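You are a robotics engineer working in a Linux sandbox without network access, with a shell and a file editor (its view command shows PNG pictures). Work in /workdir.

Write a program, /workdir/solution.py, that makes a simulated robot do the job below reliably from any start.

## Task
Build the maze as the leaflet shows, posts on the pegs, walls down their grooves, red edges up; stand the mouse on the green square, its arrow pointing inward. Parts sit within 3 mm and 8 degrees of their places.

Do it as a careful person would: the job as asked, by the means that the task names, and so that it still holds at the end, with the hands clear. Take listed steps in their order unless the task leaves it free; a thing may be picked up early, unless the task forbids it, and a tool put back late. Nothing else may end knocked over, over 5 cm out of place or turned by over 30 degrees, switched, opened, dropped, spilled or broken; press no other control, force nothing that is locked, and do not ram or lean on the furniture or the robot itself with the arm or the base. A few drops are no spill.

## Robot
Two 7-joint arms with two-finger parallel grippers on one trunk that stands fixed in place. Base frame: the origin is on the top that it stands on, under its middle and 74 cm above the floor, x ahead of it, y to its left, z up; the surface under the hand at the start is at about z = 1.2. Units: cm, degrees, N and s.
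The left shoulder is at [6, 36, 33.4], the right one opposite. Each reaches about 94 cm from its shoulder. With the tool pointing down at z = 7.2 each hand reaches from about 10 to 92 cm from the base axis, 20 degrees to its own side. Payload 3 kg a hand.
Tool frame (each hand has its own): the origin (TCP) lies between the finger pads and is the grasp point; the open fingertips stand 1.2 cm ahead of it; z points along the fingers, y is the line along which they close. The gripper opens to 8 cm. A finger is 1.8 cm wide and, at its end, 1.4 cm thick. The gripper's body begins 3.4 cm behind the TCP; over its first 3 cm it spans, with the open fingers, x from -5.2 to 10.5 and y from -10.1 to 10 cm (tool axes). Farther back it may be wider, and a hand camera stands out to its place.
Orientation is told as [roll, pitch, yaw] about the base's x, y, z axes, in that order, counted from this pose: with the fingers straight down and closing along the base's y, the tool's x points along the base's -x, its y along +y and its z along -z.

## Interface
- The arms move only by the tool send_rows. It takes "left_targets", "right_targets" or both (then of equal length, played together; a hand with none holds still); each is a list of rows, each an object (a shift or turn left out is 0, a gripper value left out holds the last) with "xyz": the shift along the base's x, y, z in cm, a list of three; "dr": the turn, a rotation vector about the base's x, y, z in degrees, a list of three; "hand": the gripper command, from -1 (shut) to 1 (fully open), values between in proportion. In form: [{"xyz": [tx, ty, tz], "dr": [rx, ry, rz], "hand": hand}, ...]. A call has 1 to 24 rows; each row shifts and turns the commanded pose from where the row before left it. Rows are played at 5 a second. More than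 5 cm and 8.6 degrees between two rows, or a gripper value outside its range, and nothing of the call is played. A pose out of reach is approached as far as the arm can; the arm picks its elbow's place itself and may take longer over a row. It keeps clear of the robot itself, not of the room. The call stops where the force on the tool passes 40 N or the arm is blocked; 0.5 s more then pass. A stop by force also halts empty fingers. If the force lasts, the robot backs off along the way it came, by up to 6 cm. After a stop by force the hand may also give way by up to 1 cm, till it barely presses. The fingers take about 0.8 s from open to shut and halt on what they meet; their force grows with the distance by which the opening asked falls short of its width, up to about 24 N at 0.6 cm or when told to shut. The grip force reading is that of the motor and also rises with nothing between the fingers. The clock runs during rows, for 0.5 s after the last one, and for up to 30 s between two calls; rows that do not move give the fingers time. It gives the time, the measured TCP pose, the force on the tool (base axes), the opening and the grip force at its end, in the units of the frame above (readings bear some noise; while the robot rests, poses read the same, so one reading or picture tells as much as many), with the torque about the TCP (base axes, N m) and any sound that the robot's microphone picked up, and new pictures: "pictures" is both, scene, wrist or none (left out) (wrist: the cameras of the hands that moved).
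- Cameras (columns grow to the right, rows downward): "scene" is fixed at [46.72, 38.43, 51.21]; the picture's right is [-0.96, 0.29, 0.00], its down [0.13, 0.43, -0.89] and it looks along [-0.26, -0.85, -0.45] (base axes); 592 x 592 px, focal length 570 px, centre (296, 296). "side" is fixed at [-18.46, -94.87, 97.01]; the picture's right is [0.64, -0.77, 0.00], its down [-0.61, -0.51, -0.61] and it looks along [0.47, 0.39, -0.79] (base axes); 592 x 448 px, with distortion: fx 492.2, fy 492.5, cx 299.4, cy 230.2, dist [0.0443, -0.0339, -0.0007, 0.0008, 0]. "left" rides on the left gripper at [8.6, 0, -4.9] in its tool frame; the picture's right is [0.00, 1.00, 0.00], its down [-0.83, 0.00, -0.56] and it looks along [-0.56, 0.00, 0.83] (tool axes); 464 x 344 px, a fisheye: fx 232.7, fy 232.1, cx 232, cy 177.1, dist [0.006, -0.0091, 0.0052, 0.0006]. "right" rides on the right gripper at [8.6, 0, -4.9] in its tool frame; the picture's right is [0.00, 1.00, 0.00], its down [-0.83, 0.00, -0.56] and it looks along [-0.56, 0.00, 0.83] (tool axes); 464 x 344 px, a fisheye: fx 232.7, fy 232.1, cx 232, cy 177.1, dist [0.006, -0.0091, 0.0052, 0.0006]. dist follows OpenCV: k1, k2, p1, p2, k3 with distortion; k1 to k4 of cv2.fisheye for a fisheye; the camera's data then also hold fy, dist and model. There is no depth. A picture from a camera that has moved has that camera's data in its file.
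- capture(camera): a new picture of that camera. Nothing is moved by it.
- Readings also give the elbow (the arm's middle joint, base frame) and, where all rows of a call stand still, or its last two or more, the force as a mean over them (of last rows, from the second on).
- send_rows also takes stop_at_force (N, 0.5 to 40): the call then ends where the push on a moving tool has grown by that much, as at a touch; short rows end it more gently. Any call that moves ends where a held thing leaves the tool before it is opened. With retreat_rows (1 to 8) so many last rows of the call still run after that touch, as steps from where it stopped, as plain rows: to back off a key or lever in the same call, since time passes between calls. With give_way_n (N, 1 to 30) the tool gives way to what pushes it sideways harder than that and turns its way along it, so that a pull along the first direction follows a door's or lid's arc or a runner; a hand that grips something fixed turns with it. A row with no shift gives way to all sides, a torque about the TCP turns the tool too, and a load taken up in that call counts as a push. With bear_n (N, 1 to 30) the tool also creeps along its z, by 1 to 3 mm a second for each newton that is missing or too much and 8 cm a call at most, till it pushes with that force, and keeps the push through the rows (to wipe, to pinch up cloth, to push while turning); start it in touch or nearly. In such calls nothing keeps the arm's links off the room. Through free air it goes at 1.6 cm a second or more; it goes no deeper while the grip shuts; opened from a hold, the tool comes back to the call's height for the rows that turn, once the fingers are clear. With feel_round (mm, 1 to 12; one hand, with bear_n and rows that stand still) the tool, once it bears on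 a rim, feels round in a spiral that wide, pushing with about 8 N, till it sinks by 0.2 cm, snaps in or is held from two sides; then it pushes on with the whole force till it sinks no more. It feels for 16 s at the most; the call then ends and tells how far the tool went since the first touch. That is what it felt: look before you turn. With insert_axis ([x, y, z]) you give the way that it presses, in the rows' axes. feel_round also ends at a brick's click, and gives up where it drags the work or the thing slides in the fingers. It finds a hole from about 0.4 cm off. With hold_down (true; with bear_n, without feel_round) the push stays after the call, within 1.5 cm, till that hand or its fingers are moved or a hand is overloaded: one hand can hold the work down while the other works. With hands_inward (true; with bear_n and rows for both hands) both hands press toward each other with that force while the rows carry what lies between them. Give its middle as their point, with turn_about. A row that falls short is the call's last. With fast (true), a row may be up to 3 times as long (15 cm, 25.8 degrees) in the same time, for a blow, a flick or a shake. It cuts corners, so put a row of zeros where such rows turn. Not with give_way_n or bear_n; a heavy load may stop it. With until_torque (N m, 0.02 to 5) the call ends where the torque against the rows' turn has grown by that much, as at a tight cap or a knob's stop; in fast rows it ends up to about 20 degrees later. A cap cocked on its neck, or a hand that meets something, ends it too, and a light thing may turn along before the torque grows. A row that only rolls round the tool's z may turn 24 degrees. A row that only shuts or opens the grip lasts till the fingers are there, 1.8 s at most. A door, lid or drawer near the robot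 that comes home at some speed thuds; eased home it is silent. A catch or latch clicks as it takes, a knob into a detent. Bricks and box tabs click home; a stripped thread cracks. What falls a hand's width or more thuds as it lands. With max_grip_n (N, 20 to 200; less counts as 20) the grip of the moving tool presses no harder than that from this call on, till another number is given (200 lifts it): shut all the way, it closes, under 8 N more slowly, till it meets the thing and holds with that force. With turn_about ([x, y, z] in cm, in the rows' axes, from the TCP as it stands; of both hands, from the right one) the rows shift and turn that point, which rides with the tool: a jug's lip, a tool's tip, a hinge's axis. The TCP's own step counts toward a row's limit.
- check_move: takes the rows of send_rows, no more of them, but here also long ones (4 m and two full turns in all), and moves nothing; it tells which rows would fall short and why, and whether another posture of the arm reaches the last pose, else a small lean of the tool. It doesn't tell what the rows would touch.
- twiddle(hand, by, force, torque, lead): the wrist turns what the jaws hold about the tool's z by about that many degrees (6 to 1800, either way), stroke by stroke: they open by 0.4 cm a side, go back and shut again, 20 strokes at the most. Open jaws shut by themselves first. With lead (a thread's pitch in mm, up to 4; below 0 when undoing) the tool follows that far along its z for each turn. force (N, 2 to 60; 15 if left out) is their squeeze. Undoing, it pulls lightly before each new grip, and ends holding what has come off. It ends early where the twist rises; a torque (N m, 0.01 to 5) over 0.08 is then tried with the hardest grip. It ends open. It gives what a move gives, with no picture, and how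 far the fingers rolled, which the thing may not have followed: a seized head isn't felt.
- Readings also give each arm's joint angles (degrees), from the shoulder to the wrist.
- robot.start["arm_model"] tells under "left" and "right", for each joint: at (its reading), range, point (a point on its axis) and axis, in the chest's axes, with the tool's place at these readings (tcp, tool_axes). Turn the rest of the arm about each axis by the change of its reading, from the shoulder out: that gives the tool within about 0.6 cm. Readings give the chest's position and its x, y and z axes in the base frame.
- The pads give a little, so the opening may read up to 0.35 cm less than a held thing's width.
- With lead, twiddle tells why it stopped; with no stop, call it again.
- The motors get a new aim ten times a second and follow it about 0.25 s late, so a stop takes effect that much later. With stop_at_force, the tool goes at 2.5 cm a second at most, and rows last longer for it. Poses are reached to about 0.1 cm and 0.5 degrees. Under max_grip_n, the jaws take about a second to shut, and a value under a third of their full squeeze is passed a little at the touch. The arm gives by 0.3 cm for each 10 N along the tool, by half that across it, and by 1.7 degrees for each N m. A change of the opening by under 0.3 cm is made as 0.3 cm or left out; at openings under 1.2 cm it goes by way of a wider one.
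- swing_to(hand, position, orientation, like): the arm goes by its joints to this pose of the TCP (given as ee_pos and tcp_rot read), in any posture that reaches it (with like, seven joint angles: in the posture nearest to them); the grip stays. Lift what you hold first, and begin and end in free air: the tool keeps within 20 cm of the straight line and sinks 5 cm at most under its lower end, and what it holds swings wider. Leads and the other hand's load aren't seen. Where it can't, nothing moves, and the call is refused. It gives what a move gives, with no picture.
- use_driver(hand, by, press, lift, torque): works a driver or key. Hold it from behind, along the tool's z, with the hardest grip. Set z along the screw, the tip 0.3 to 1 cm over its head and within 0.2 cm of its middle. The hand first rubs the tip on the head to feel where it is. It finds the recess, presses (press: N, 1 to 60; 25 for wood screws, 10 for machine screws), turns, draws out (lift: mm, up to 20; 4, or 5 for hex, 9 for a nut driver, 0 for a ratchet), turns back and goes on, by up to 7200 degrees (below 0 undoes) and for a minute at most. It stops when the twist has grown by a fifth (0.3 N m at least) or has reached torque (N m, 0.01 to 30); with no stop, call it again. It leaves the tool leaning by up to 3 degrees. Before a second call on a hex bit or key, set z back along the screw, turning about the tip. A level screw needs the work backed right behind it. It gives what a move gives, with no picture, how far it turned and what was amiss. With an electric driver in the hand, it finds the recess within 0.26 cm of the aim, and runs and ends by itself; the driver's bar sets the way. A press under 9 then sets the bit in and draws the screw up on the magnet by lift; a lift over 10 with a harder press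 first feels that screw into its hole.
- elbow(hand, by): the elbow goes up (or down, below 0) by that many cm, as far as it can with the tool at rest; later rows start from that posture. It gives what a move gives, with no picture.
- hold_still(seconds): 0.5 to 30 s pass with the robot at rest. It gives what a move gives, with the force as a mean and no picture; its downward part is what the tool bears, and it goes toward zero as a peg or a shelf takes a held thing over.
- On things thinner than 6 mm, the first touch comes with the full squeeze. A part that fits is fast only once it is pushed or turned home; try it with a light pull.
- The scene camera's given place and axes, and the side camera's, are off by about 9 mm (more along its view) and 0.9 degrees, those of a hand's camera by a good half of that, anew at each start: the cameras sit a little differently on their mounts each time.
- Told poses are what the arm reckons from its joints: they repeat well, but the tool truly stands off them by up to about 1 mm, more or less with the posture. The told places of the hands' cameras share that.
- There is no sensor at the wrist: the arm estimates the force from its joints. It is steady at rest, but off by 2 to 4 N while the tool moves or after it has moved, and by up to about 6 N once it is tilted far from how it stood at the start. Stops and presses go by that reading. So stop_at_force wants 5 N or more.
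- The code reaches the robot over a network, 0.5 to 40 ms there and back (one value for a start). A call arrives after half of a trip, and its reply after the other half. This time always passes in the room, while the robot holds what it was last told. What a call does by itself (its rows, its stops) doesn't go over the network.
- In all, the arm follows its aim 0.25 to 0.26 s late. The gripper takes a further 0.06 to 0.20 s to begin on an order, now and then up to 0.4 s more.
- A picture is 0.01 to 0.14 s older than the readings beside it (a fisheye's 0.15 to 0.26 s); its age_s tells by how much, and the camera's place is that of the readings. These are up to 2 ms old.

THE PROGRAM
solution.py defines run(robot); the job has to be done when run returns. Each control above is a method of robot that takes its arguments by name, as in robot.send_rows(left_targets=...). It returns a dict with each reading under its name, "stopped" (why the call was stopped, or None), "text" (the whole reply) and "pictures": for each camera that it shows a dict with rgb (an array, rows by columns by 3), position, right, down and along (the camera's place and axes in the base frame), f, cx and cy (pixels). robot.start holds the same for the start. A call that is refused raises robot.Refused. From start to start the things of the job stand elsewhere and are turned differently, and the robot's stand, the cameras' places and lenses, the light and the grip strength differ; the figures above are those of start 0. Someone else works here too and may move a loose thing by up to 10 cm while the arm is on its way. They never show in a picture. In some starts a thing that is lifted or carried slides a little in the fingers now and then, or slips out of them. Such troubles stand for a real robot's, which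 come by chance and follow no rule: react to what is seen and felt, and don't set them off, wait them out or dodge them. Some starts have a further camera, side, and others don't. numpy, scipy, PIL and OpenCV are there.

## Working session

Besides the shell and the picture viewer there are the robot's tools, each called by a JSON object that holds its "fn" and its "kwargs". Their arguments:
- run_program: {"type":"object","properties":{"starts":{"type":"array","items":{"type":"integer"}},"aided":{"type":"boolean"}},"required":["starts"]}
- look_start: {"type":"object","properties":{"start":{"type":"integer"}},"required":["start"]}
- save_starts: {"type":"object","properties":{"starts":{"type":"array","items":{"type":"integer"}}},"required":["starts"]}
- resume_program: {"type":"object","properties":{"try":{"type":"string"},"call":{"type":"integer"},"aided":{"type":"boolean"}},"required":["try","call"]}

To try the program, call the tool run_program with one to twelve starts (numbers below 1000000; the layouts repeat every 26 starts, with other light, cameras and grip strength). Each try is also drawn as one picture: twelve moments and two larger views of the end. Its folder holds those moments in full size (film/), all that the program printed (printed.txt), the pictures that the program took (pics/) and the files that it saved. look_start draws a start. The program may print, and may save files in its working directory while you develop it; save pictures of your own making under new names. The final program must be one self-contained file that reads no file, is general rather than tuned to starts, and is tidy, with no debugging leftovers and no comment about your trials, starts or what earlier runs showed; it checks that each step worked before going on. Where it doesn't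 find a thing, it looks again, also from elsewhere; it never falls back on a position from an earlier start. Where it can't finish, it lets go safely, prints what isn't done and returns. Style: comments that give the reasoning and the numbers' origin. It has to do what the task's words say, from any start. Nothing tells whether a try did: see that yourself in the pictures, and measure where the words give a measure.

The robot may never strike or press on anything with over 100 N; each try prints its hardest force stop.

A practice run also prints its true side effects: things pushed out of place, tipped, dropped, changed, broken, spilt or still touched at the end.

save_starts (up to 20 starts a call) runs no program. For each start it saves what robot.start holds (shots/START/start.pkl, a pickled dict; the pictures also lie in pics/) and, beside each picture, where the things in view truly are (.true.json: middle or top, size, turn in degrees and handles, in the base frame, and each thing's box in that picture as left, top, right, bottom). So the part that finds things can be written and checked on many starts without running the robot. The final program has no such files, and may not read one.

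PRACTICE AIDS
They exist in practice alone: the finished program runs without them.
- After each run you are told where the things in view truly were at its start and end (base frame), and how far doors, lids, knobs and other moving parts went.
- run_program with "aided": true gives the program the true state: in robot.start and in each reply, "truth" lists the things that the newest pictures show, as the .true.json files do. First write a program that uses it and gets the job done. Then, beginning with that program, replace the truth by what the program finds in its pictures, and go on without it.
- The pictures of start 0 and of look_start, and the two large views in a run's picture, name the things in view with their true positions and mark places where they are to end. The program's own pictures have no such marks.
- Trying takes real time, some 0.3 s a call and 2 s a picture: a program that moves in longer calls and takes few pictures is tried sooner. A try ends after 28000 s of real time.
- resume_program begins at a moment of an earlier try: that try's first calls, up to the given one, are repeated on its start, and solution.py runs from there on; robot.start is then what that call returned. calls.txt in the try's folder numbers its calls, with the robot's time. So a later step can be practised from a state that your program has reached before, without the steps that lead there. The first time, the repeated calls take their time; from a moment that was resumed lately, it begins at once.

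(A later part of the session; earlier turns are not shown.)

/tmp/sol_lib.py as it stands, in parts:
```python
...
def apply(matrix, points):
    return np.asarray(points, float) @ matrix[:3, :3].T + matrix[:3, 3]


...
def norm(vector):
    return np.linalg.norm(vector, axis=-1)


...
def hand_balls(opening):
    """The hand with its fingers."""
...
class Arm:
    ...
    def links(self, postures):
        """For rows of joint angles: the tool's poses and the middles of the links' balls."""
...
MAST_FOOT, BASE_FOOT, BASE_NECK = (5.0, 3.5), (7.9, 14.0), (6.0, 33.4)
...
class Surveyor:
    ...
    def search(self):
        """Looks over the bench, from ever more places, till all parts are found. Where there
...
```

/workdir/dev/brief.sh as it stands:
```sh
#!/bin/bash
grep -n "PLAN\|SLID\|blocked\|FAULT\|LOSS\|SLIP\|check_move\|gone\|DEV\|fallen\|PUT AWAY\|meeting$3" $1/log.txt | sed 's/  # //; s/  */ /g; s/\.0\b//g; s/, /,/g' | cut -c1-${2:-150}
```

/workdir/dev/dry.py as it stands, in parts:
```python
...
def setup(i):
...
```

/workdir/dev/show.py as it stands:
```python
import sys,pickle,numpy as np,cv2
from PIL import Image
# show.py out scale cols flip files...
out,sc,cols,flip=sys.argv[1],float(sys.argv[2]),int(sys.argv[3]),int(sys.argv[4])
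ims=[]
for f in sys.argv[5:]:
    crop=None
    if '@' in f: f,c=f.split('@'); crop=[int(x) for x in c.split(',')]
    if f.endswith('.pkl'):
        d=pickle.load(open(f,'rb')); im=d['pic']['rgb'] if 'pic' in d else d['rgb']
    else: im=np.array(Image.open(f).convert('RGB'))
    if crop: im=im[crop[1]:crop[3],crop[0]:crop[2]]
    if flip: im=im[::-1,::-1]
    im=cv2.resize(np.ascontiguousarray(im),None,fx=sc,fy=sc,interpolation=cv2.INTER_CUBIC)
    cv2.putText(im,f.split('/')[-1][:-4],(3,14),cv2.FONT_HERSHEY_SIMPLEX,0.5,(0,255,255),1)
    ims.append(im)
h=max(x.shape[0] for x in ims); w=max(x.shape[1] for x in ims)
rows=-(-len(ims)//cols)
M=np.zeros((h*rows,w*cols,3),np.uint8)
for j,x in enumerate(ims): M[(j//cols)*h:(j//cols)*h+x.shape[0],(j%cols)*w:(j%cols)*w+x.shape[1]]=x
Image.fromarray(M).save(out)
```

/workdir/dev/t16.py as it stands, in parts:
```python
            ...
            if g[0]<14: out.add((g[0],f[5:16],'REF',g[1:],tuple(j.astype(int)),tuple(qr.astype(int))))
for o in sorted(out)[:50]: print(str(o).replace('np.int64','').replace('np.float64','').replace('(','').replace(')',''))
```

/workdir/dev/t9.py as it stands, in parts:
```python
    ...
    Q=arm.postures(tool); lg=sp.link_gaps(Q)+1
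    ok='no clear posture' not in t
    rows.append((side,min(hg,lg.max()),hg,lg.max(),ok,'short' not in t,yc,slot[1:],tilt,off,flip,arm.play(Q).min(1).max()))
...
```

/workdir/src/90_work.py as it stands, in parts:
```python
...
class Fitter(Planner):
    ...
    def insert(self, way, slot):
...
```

```bash
cd /workdir && L=runs/020_start42/log.txt; sed -n '880,925p' $L | cut -c1-200 | grep -v "seen\|REFUSED"; dev/brief.sh runs/020_start42 125 | awk 'NR>=70' | grep -v check_move | awk '{ $1=""; print}' | cut -c1-120 | paste - - | sed "s/PLAN ('wall',(2,0),(3,0))//" | head -40
```

```text
  # PLAN ('wall', (2, 0), (3, 0)) left wall [16.9 35.   1.8] ([4.4, 0.0, 3.0], [0.0, 1.0, 0.0], 60, 0, -43) 7.06 relay
    885.0 l rows [22.05, 6.16, 9.54] [0.1, 0.0, -90.0] F[-0.5, 0.9, -3.1] w3.57 g0.1 j[20, -2, 44, 167, 6, 15, -32] 
    886.5 l swing(1) [30.07, 30.38, 10.35] [-11.8, 23.7, -22.1] F[3.0, -0.9, -0.9] w3.57 g0.1 j[-6, -7, 17, 166, 12, 47, -20] 
    887.8 l swing(1) [18.06, 38.6, 9.53] [-0.2, 60.0, 39.2] F[3.2, 0.8, -1.0] w3.57 g0.0 j[-25, 5, -2, 166, 12, 69, 2] 
  # view v101 cpu 124
  # again [-0. -0. -0. -0.  0.  0.] 1.0
    889.8 l rows [18.05, 38.8, 6.19] [-0.3, 60.1, 38.2] F[1.2, 1.4, -1.4] w3.57 g0.1 j[-25, 14, -2, 164, 12, 62, 0] 
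    894.0 l rows [17.91, 38.81, 3.04] [0.9, 60.0, 39.3] F[1.7, 0.8, 0.1] w3.57 g0.0 j[56, 58, -58, 156, 58, 90, -39] 
    895.1 l rows [18.13, 38.81, 3.06] [0.7, 59.9, 39.7] F[7.3, 1.0, -0.2] w1.5 g26.0 j[56, 58, -58, 156, 58, 91, -38] 
    896.7 l rows [18.11, 38.79, 3.05] [0.6, 59.8, 39.7] F[1.5, 0.8, -0.4] w3.53 g0.0 j[56, 58, -58, 156, 58, 90, -38] 
  # FAULT the fingers did not close on the wall
    898.2 l rows [17.97, 38.83, 7.98] [0.6, 59.8, 38.9] F[2.1, 1.5, -0.6] w3.53 g0.0 j[66, 57, -70, 160, 52, 97, -38] 
    898.9 l rows [17.97, 38.83, 7.98] [0.7, 59.8, 38.9] F[2.0, 1.5, -0.6] w3.53 g0.0 j[66, 57, -70, 160, 52, 97, -38] 
    899.6 l rows [17.97, 38.83, 7.98] [0.6, 59.8, 38.9] F[1.9, 1.5, -0.4] w3.53 g0.0 j[66, 57, -70, 160, 52, 97, -38] 
  # PLAN ('wall', (2, 0), (3, 0)) left wall [16.7 35.2  1.8] ([4.4, 0.0, 3.0], [0.0, 1.0, 0.0], 60, 0, -55) 7.92 relay
    916.4 l rows [17.97, 38.83, 7.98] [0.6, 59.8, 38.9] F[2.0, 1.3, -0.6] w4.34 g0.2 j[66, 57, -70, 160, 52, 97, -38] 
    917.3 l swing(2) [18.08, 38.3, 9.48] [-0.3, 59.9, 27.1] F[2.1, 0.7, -1.3] w4.34 g0.1 j[74, 52, -74, 161, 46, 93, -38] 
  # view v102 cpu 140
  # again [-0.  0. -0. -0. -0. -0.] 1.0
    919.4 l rows [18.12, 37.83, 6.25] [0.3, 60.3, 20.6] F[3.1, 0.8, -1.8] w4.34 g0.2 j[72, 53, -64, 159, 49, 88, -39] 
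    921.3 l rows [18.17, 37.86, 3.06] [-0.1, 59.8, 19.9] F[2.1, 1.3, -1.0] w4.34 g0.0 j[68, 56, -57, 156, 54, 86, -41] 
    922.9 l rows [18.16, 37.87, 3.06] [-0.1, 59.8, 19.9] F[2.0, 1.3, -1.1] w0.0 g16.2 j[68, 56, -57, 156, 54, 86, -41] 
    924.2 l rows [18.16, 37.87, 3.05] [-0.1, 59.8, 19.9] F[1.8, 1.2, -1.0] w4.34 g0.0 j[68, 56, -57, 156, 54, 86, -41] 
  # FAULT the fingers did not close on the wall
    925.7 l rows [18.12, 37.92, 9.32] [-0.1, 59.7, 19.9] F[0.7, 2.2, -2.0] w4.34 g0.0 j[79, 51, -73, 161, 44, 91, -38] 
  # PLAN ('wall', (2, 0), (3, 0)) left wall [16.5 35.   1.8] ([3.0, 0.0, 3.0], [0.0, 1.0, 0.0], 60, 0, -59) 8.39 relay
    943.0 l rows [18.13, 37.92, 9.31] [-0.1, 59.8, 19.9] F[0.6, 2.2, -2.3] w6.02 g0.0 j[79, 51, -73, 161, 44, 91, -38] 
    943.8 l swing(2) [17.89, 37.36, 9.4] [0.0, 59.9, 18.1] F[1.7, 1.2, -1.7] w6.02 g0.1 j[80, 47, -74, 162, 43, 89, -36] 
    944.6 l swing(3) [17.72, 37.1, 9.52] [0.0, 59.9, 17.3] F[2.2, 1.1, -0.7] w6.02 g0.1 j[81, 45, -74, 162, 42, 87, -34] 
    945.3 l swing(3) [17.63, 36.9, 9.51] [0.0, 59.9, 16.8] F[2.4, 1.3, -0.3] w6.02 g0.0 j[81, 44, -74, 163, 41, 87, -34] 
    946.1 l rows [17.64, 36.9, 9.51] [0.0, 59.9, 16.8] F[2.5, 1.2, -0.4] w6.02 g0.0 j[81, 44, -74, 163, 41, 87, -34] 
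  # view v103 cpu 157
  # new wall [16.4 33.4  0. ] 93
  # again [ 0.01 -0.07  0.    0.    0.    0.6 ] 0.12
  # gone wall [16.5 35.   1.8]
  # FAULT a wall is no longer where it was
  # PLAN ('wall', (2, 0), (3, 0)) left wall [16.4 33.4  1.8] ([4.4, 0.0, 3.0], [0.0, 1.0, 0.0], 60, 0, 6) 5.44 relay
    962.1 l rows [17.64, 36.9, 9.51] [0.0, 59.9, 16.8] F[2.4, 1.3, -0.4] w2.13 g0.0 j[81, 44, -74, 163, 41, 87, -34] 
 ('wall',(2,0),(3,0)) right wall [16.4 33.4 1.8] ([3.9,0,3],[0,1,0],60,0,26) 6.94 relay	 no clear way for the right arm
 ('wall',(2,0),(3,0)) right wall [16.4 33.4 1.8] ([4.4,0,3],[0,1,0],60,0,44) 7.58 relay	 the fingers did not close on the wall
 ('wall',(2,0),(3,0)) left wall [16.5 33.1 1.8] ([1.8,0,3],[0,1,0],60,0,54) 7.82 relay	 no clear way for the left arm
 ('wall',(2,0),(3,0)) left wall [16.5 33.1 1.8] ([3,0,3],[0,1,0],60,0,35) 7.94 relay	 no clear way for the left arm
 ('wall',(2,0),(3,0)) right wall [16.5 33.1 1.8] ([4.4,0,3],[0,1,0],60,4,3) 8.55 relay	 no clear way for the right arm
 ('wall',(2,0),(3,0)) right wall [16.5 33.1 1.8] ([1.8,0,3],[0,1,0],60,0,54) 8.02 relay	 no clear way for the right arm
 ('wall',(2,0),(3,0)) right wall [16.5 33.1 1.8] ([4.4,0,2.8],[0,1,0],36,-21,21) 8.14 relay	 the fingers did not close on the wall
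 ('wall',(2,0),(3,0)) left wall [16.4 33.2 1.8] ([3.9,0,2.9],[0,1,0],48,-6,6) 7.4 relay	 no clear way for the left arm
 ('wall',(2,0),(3,0)) right wall [16.4 33.2 1.8] ([3.9,0,2.9],[0,1,0],48,-6,6) 8.49 relay	 no clear way for the right arm
 ('wall',(2,0),(3,0)) right wall [16.4 33.2 1.8] ([3.9,0,3],[0,1,0],60,0,51) 8.89 relay	 the fingers did not close on the wall
 ('wall',(2,0),(3,0)) left wall [16.3 33.2 1.8] ([3.9,0,3],[0,1,0],60,0,24) 9.37 relay	 no clear way for the left arm
 ('wall',(2,0),(3,0)) left wall [16.3 33.2 1.8] ([4.4,0,3],[0,1,0],60,0,56) 9.36 relay	 the fingers did not close on the wall
 ('wall',(2,0),(3,0)) right wall [16.4 33.3 1.8] ([-4.4,0,2.8],[0,1,0],-26,6,49) 7.79 relay	 the wall cannot be taken as planned
 ('wall',(2,0),(3,0)) left wall [16.3 33.3 1.8] ([4.4,0,3],[0,1,0],60,-7,10) 9.26 relay	 no clear way for the left arm
 ('wall',(2,0),(3,0)) left wall [16.3 33.3 1.8] ([3.9,0,3],[0,1,0],60,0,4) 10.13 relay	 no clear way for the left arm
 ('wall',(2,0),(3,0)) right wall [16.3 33.3 1.8] ([3.9,0,3],[0,1,0],60,0,10) 10.33 relay	 no clear way for the right arm
 ('wall',(2,0),(3,0)) right wall [16.3 33.3 1.8] ([4.4,0,3],[0,1,0],60,0,58) 10.01 relay	 the fingers did not close on the wall
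 ('wall',(2,0),(3,0)) right wall [16.4 33.2 1.8] ([3,0,3],[0,1,0],60,-9,58) 10.94 relay	 the fingers did not close on the wall
 ('wall',(2,0),(3,0)) left wall [16.4 33.2 1.8] ([3,0,3],[0,1,0],60,-10,56) 11.09 relay	 the fingers did not close on the wall
 ('wall',(2,0),(3,0)) left wall [16.4 33.3 1.8] ([1.8,0,3],[0,1,0],60,0,58) 10.2 relay	 the wall cannot be taken as planned
 ('wall',(2,0),(3,0)) right wall [16.5 33.4 1.8] ([-3.9,0,2.8],[0,1,0],-26,0,58) 7.73 relay	 the wall cannot be taken as planned
 ('wall',(2,0),(3,0)) right wall [16.4 33.3 1.8] ([-4.4,0,2.8],[0,1,0],-26,6,49) 10.1 relay	 the wall cannot be taken as planned
 ('wall',(2,0),(3,0)) right wall [16.4 33.3 1.8] ([1.8,0,3],[0,1,0],60,0,58) 10.52 relay	 the fingers did not close on the wall
 ('wall',(2,0),(3,0)) right wall [16.6 33.2 1.8] ([3.9,0,2.8],[0,1,0],24,-25,16) 7.8 relay	 the fingers did not close on the wall
 ('wall',(2,0),(3,0)) right wall [16.6 33.3 1.8] ([-3.9,0,2.8],[0,1,0],-26,-21,49) 9.01 relay	 the wall cannot be taken as planned
 ('wall',(2,0),(3,0)) left wall [16.6 33.3 1.8] ([3.9,0,2.8],[0,1,0],24,-25,16) 9.65 relay	 no clear way for the left arm
 ('wall',(2,0),(3,0)) left wall [16.6 33.3 1.8] ([3.9,0,2.8],[0,1,0],36,-16,9) 10.42 relay	 no clear way for the left arm
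 ('wall',(2,0),(3,0)) left wall [16.6 33.3 1.8] ([3,0,3],[0,1,0],60,0,55) 10.72 relay	 the fingers did not close on the wall
 ('wall',(2,0),(3,0)) left wall [16.7 33.4 1.8] ([-4.4,0,2.8],[0,1,0],-22,0,56) 9.28 relay	 the wall cannot be taken as planned
 ('wall',(2,0),(3,0)) left wall [16.4 33.3 1.8] ([3,0,3],[0,1,0],60,-9,58) 11.58 relay	 the fingers did not close on the wall
 ('wall',(2,0),(3,0)) left wall [16.7 33.4 1.8] ([3,0,3],[0,1,0],60,0,3) 9.34 relay	 no clear way for the left arm
 ('wall',(2,0),(3,0)) right wall [16.7 33.4 1.8] ([3,0,3],[0,1,0],60,0,3) 10.56 relay	 no clear way for the right arm
 ('wall',(2,0),(3,0)) right wall [16.7 33.4 1.8] ([3.9,0,2.8],[0,1,0],24,-25,16) 10.91 relay	 the fingers did not close on the wall
```

```bash
cd /workdir && grep -n "view v" runs/020_start42/log.txt | awk -F: '$1>878 && $1<925'; python dev/show.py /tmp/a.png 1 3 0 $(grep -n "view v" runs/020_start42/log.txt | awk -F: '$1>878 && $1<925 {split($2,a," "); print "runs/020_start42/" a[3] ".pkl"}')
```

```text
884:  # view v101 cpu 124
898:  # view v102 cpu 140
917:  # view v103 cpu 157
```

View /tmp/a.png

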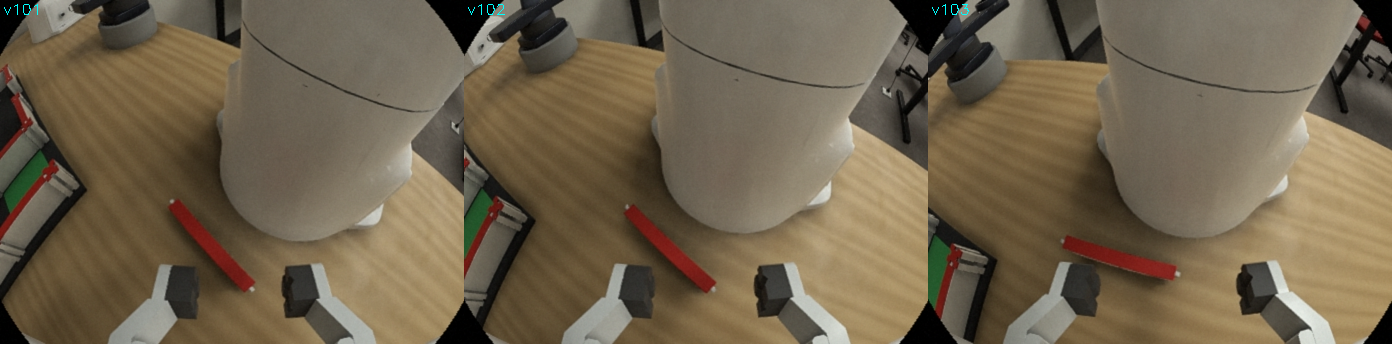

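```bash
cd /workdir && grep -h "check_move" runs/020_start42/log.txt | head -3; cat > dev/t20.py <<'E'
import sys,re; sys.path.insert(0,'dev')
from dry import *
names=['edge']*22+['end']*4+['body']*14+['back']*4+['cam','stalk']+['wrist']*4+['finger']*48
def report(P,arm,q,op=3.5):
    T,M=arm.links(np.array(q,float)); sh=hand_balls(op); pts=apply(T[0],sh[:,:3]); out=[]
    for nm,(mid,rad,top) in [('mast',(np.zeros(2),*MAST_FOOT))]+[(a.side[0]+n,(a.shoulder[:2],*s)) for a in P.arms for n,s in (('foot',BASE_FOOT),('neck',BASE_NECK))]:
        for P_,R_,N_ in ((pts,sh[:,3],names),(M[0,:10],Arm.LINK_RADII[:10],['L%d'%i for i in range(10)])):
            ac,ov=norm(P_[:,:2]-mid)-rad,P_[:,2]-top
            g=np.where(ov>0,np.hypot(np.maximum(ac,0),ov),ac)-R_-2; k=g.argmin(); out.append((round(g[k],1),nm,N_[k],P_[k].round(1).tolist(),sh[k,:3].round(1).tolist() if N_ is names else ''))
    return sorted(out)[:2]
P=setup(16); seen=set()
for f in sys.argv[1:]:
    for l in open(f):
        m=re.search(r'check_move: (\w+) hand.*short by ([\d.]+) cm.*(\[-?[\d., -]+\]) (\[.*\])',l)
        if m:
            q=eval(m.group(3)); arm=P.arms[m.group(1)=='left']; key=tuple((np.array(q)/8).round())
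            if key in seen: continue
            seen.add(key)
            print(m.group(1)[0],m.group(2),'own' if 'robot\'s body' in l else l[40:90],'NOPOST' if 'no clear posture' in l else '',[int(x) for x in q],str(report(P,arm,q)[0]).replace('np.float64',''))
E
python dev/t20.py runs/020_start*/log.txt | cut -c1-170 | head -60
```

```text
  # check_move: right hand would fall short: row 1 (row 1: the arm would meet the robot's body; short by 0.8 cm and 0.0 degrees; no clear posture reaches the last pose from here; it does with the tool turned by [7.0, 12.0, -4.0] degrees about the base axes) [49.0, 22.0, 29.0, 128.0, 15.0, 41.0, 53.0] [ 6.6 15.3  9.3]
  # check_move: right hand would fall short: row 1 (row 1: the arm would meet the robot's body; short by 0.8 cm and 1.0 degrees; no clear posture reaches the last pose from here; it does with the tool turned by [7.0, 12.0, -4.0] degrees about the base axes) [58.0, 23.0, 25.0, 129.0, 20.0, 39.0, 54.0] [ 6.6 15.3  9.3]
  # check_move: right hand would fall short: row 1 (row 1: the arm would meet the robot's body; short by 6.2 cm and 0.0 degrees; no clear posture reaches the last pose from here; it does with the tool turned by [7.0, 12.0, -4.0] degrees about the base axes) [66.0, 23.0, 18.0, 129.0, 25.0, 40.0, 50.0] [ 6.6 15.3  2.8]
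l 0.7 own NOPOST [30, 41, 51, 120, -44, 37, -26] ((1.2), 'rfoot', 'back', [11.2, -25.8, 14.8], [-5.1, 1.2, -4.7])
l 0.4 own NOPOST [32, 41, 50, 121, -44, 34, -27] ((0.5), 'rfoot', 'back', [9.1, -25.7, 14.5], [-5.1, 1.2, -4.7])
l 0.8 own NOPOST [27, 43, 56, 121, -48, 36, -23] ((1.0), 'rfoot', 'back', [8.8, -26.1, 16.4], [-5.1, 1.2, -4.7])
l 0.5 own NOPOST [24, 48, 58, 120, -51, 39, -22] ((0.8), 'rfoot', 'back', [9.8, -25.7, 14.8], [-5.1, 1.2, -4.7])
l 6.2 own NOPOST [22, 53, 62, 120, -60, 43, -19] ((0.7), 'rfoot', 'back', [7.9, -25.2, 14.3], [-5.1, 1.2, -4.7])
l 6.3 own NOPOST [22, 52, 61, 120, -58, 42, -20] ((0.8), 'rfoot', 'back', [8.8, -25.3, 14.2], [-5.1, 1.2, -4.7])
r 5.2 own NOPOST [88, 5, -29, 164, -165, -21, 3] ((0.7), 'rfoot', 'back', [8.7, -25.4, 14.7], [-5.1, 1.2, -4.7])
r 0.8 own NOPOST [49, 22, 29, 128, 15, 41, 53] ((2.1), 'lfoot', 'edge', [10.4, 25.0, 16.1], [1.9, 9.7, -3.8])
r 0.8 own NOPOST [58, 23, 25, 129, 20, 39, 54] ((0.4), 'lfoot', 'end', [9.9, 25.7, 14.7], [-1.9, 9.7, -6.0])
r 6.2 own NOPOST [66, 23, 18, 129, 25, 40, 50] ((0.4), 'lfoot', 'end', [8.7, 25.2, 13.6], [-1.9, 9.7, -6.0])
l 0.2 own NOPOST [84, 44, -73, 162, 39, 86, -33] ((0.5), 'lfoot', 'finger', [16.3, 38.5, 9.7], [0.7, 2.0, 1.0])
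l 0.5 own NOPOST [68, 10, -18, 163, -15, 71, -9] ((0.8), 'lfoot', 'finger', [15.1, 30.0, 9.8], [0.7, -3.0, 1.0])
l 0.7 own NOPOST [23, 4, 33, 167, -23, 70, 0] ((0.5), 'lfoot', 'finger', [14.3, 29.5, 10.1], [0.7, -3.0, 1.0])
l 0.7 own NOPOST [137, -46, -92, 163, -51, 94, 23] ((3.4), 'lfoot', 'finger', [15.4, 26.4, 11.6], [0.7, -3.0, 1.0])
l 0.7 own NOPOST [143, -52, -103, 163, -55, 100, 30] ((0.0), 'lfoot', 'finger', [13.7, 29.4, 9.8], [0.7, -3.0, 1.0])
r 0.8 own NOPOST [40, 41, 31, 108, 72, 37, 39] ((5.8), 'lfoot', 'finger', [19.5, 27.6, 11.4], [0.7, -3.0, 1.0])
r 0.7 own NOPOST [35, 50, 43, 107, 66, 27, 46] ((0.9), 'lfoot', 'finger', [14.8, 29.4, 9.3], [0.7, -3.0, 1.0])
r 1.1 own NOPOST [30, 54, 50, 105, 61, 23, 49] ((0.7), 'lfoot', 'finger', [15.8, 31.5, 11.5], [0.7, -3.0, 1.0])
r 0.9 own NOPOST [24, 57, 55, 105, 62, 25, 52] ((1.9), 'lfoot', 'finger', [17.2, 31.8, 13.9], [0.7, -3.0, 1.0])
r 1.5 own NOPOST [18, 72, 70, 110, 68, -6, 36] ((0.6), 'lfoot', 'finger', [15.1, 30.2, 9.9], [0.7, -3.0, 1.0])
r 0.5 own NOPOST [17, 72, 72, 109, 77, -3, 31] ((-0.3), 'lfoot', 'finger', [14.3, 30.8, 12.4], [0.7, -3.0, 1.0])
r 0.4 own NOPOST [16, 73, 71, 113, 61, -6, 43] ((0.5), 'lfoot', 'finger', [14.6, 29.7, 10.4], [0.7, -3.0, 1.0])
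l 0.7 own NOPOST [-23, 6, 42, 163, -10, 70, 1] ((2.9), 'lfoot', 'finger', [17.7, 30.4, 10.0], [0.7, -3.0, 1.0])
l 0.4 own NOPOST [-26, 9, 48, 165, -12, 70, 5] ((0.6), 'lfoot', 'finger', [15.0, 30.2, 9.5], [0.7, -3.0, 1.0])
l 0.6 own NOPOST [-62, -26, 102, 163, 23, 74, -25] ((3.0), 'lfoot', 'finger', [16.7, 28.4, 10.2], [0.7, -2.0, 1.0])
l 0.8 own NOPOST [-64, -33, 108, 164, 29, 77, -30] ((0.3), 'lfoot', 'finger', [14.4, 29.8, 9.5], [0.7, -2.0, 1.0])
l 1.8 own NOPOST [-55, 14, 76, 164, -17, 76, 11] ((1.2), 'lfoot', 'finger', [15.3, 29.7, 11.3], [0.7, -3.0, 1.0])
l 0.3 own NOPOST [-53, 14, 75, 164, -18, 76, 11] ((1.0), 'lfoot', 'finger', [15.3, 29.9, 11.2], [0.7, -3.0, 1.0])
l 0.8 own NOPOST [-46, 33, 72, 161, -36, 84, 24] ((1.2), 'lfoot', 'finger', [14.9, 29.1, 10.0], [0.7, -3.0, 1.0])
l 1.0 own NOPOST [-47, 38, 76, 162, -43, 87, 27] ((1.2), 'lfoot', 'finger', [15.0, 29.2, 9.8], [0.7, -3.0, 1.0])
l 0.5 own NOPOST [-48, 38, 75, 162, -42, 86, 27] ((1.0), 'lfoot', 'finger', [14.8, 29.1, 9.6], [0.7, -3.0, 1.0])
l 1.0 own NOPOST [-66, -4, 109, 166, -6, 70, -6] ((1.1), 'lfoot', 'finger', [14.5, 28.7, 10.8], [0.7, -3.0, 1.0])
r 0.7 own NOPOST [56, 32, 18, 113, 147, 30, -2] ((2.8), 'lfoot', 'edge', [13.5, 25.4, 15.3], [1.9, -9.7, -3.8])
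r 0.9 own NOPOST [62, 35, 17, 113, 155, 26, -1] ((0.4), 'lfoot', 'finger', [14.3, 29.5, 9.5], [0.7, -3.0, 1.0])
r 0.6 own NOPOST [56, 34, 19, 113, 159, 25, -5] ((2.1), 'lfoot', 'edge', [12.2, 25.3, 13.4], [1.9, -9.7, -3.8])
r 0.5 own NOPOST [68, 33, 8, 114, 153, 30, 6] ((1.3), 'lfoot', 'edge', [10.9, 25.4, 13.3], [1.9, -9.7, -3.8])
r 0.5 own NOPOST [76, 33, 3, 114, 154, 29, 9] ((0.3), 'lfoot', 'finger', [14.4, 29.8, 10.0], [0.7, -3.0, 1.0])
r 0.9 own NOPOST [71, 39, -3, 101, 97, 57, 35] ((2.1), 'lfoot', 'finger', [17.6, 32.7, 14.8], [0.7, -3.0, 1.0])
r 0.9 own NOPOST [66, 42, 4, 100, 86, 55, 40] ((0.8), 'lfoot', 'finger', [15.7, 31.1, 11.3], [0.7, -3.0, 1.0])
r 9.0 own NOPOST [15, 79, 66, 103, -20, 23, 103] ((1.2), 'lfoot', 'finger', [16.5, 31.8, 10.6], [0.7, -3.0, 1.0])
r 0.4 own NOPOST [25, 63, 54, 100, 29, 35, 72] ((0.8), 'lfoot', 'finger', [15.5, 30.6, 11.1], [0.7, -3.0, 1.0])
l 2.6 own NOPOST [-54, 22, 86, 169, -40, 72, 3] ((0.3), 'lfoot', 'finger', [15.0, 30.9, 9.4], [0.7, -3.0, 1.0])
l 0.4 own NOPOST [-57, 7, 96, 171, -27, 64, -8] ((-0.1), 'lfoot', 'finger', [14.8, 31.3, 9.4], [0.7, -3.0, 1.0])
l 1.0 own NOPOST [-53, 37, 86, 166, -48, 85, 12] ((1.3), 'lfoot', 'finger', [15.5, 29.7, 10.5], [0.7, -3.0, 1.0])
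l 0.9 own NOPOST [-63, 26, 102, 171, -44, 75, 5] ((0.7), 'lfoot', 'edge', [9.6, 25.9, 15.4], [1.9, -9.7, -3.8])
l 2.0 own NOPOST [-69, 31, 105, 172, -43, 79, 6] ((0.1), 'lfoot', 'finger', [14.3, 30.1, 11.8], [0.7, -3.0, 1.0])
l 3.4 own NOPOST [-74, 34, 107, 172, -44, 83, 4] ((0.0), 'lfoot', 'finger', [14.8, 31.1, 12.7], [0.7, -3.0, 1.0])
r 0.8 own NOPOST [24, 59, 62, 116, 50, -15, 70] ((2.7), 'lfoot', 'edge', [12.1, 24.5, 14.0], [1.9, -9.7, -3.8])
r 0.7 own NOPOST [25, 64, 64, 118, 45, -21, 82] ((0.4), 'lfoot', 'finger', [14.1, 29.4, 8.9], [0.7, -3.0, 1.0])
r 0.4 own NOPOST [24, 63, 66, 116, 49, -19, 84] ((0.4), 'lfoot', 'finger', [15.1, 30.8, 11.5], [0.7, -3.0, 1.0])
l 0.4 own NOPOST [-10, 8, 47, 162, -19, 72, 1] ((3.0), 'lfoot', 'finger', [16.9, 28.8, 10.1], [0.7, -3.0, 1.0])
l 0.5 own NOPOST [-12, 11, 53, 165, -22, 71, 5] ((0.2), 'lfoot', 'finger', [14.0, 29.5, 9.3], [0.7, -3.0, 1.0])
l 0.3 own NOPOST [-44, -26, 104, 163, 16, 71, -27] ((2.8), 'lfoot', 'finger', [14.5, 26.3, 10.2], [0.7, -3.0, 1.0])
l 0.4 own NOPOST [-32, 18, 74, 163, -31, 77, 12] ((2.1), 'lfoot', 'finger', [15.4, 28.3, 10.3], [0.7, -3.0, 1.0])
l 0.5 own NOPOST [-34, 24, 72, 164, -34, 79, 16] ((0.1), 'lfoot', 'finger', [13.8, 29.4, 9.9], [0.7, -3.0, 1.0])
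l 0.4 own NOPOST [-58, -7, 108, 166, -6, 69, -8] ((1.2), 'lfoot', 'finger', [14.4, 28.5, 10.5], [0.7, -3.0, 1.0])
r 6.1 own NOPOST [37, 50, 43, 102, -9, 37, -69] ((0.7), 'lfoot', 'back', [15.3, 30.9, 15.6], [-5.1, 1.2, -4.7])
l 0.4 own NOPOST [-7, 7, 49, 163, -22, 72, -7] ((2.6), 'lfoot', 'finger', [16.7, 29.2, 10.6], [0.7, -3.0, 1.0])
l 0.4 own NOPOST [11, 7, 38, 166, -20, 70, -7] ((-0.2), 'lfoot', 'finger', [13.7, 29.7, 10.0], [0.7, -3.0, 1.0])
l 0.4 own NOPOST [-36, -26, 102, 164, 13, 69, -36] ((2.6), 'lfoot', 'finger', [14.5, 26.5, 10.6], [0.7, -3.0, 1.0])
```

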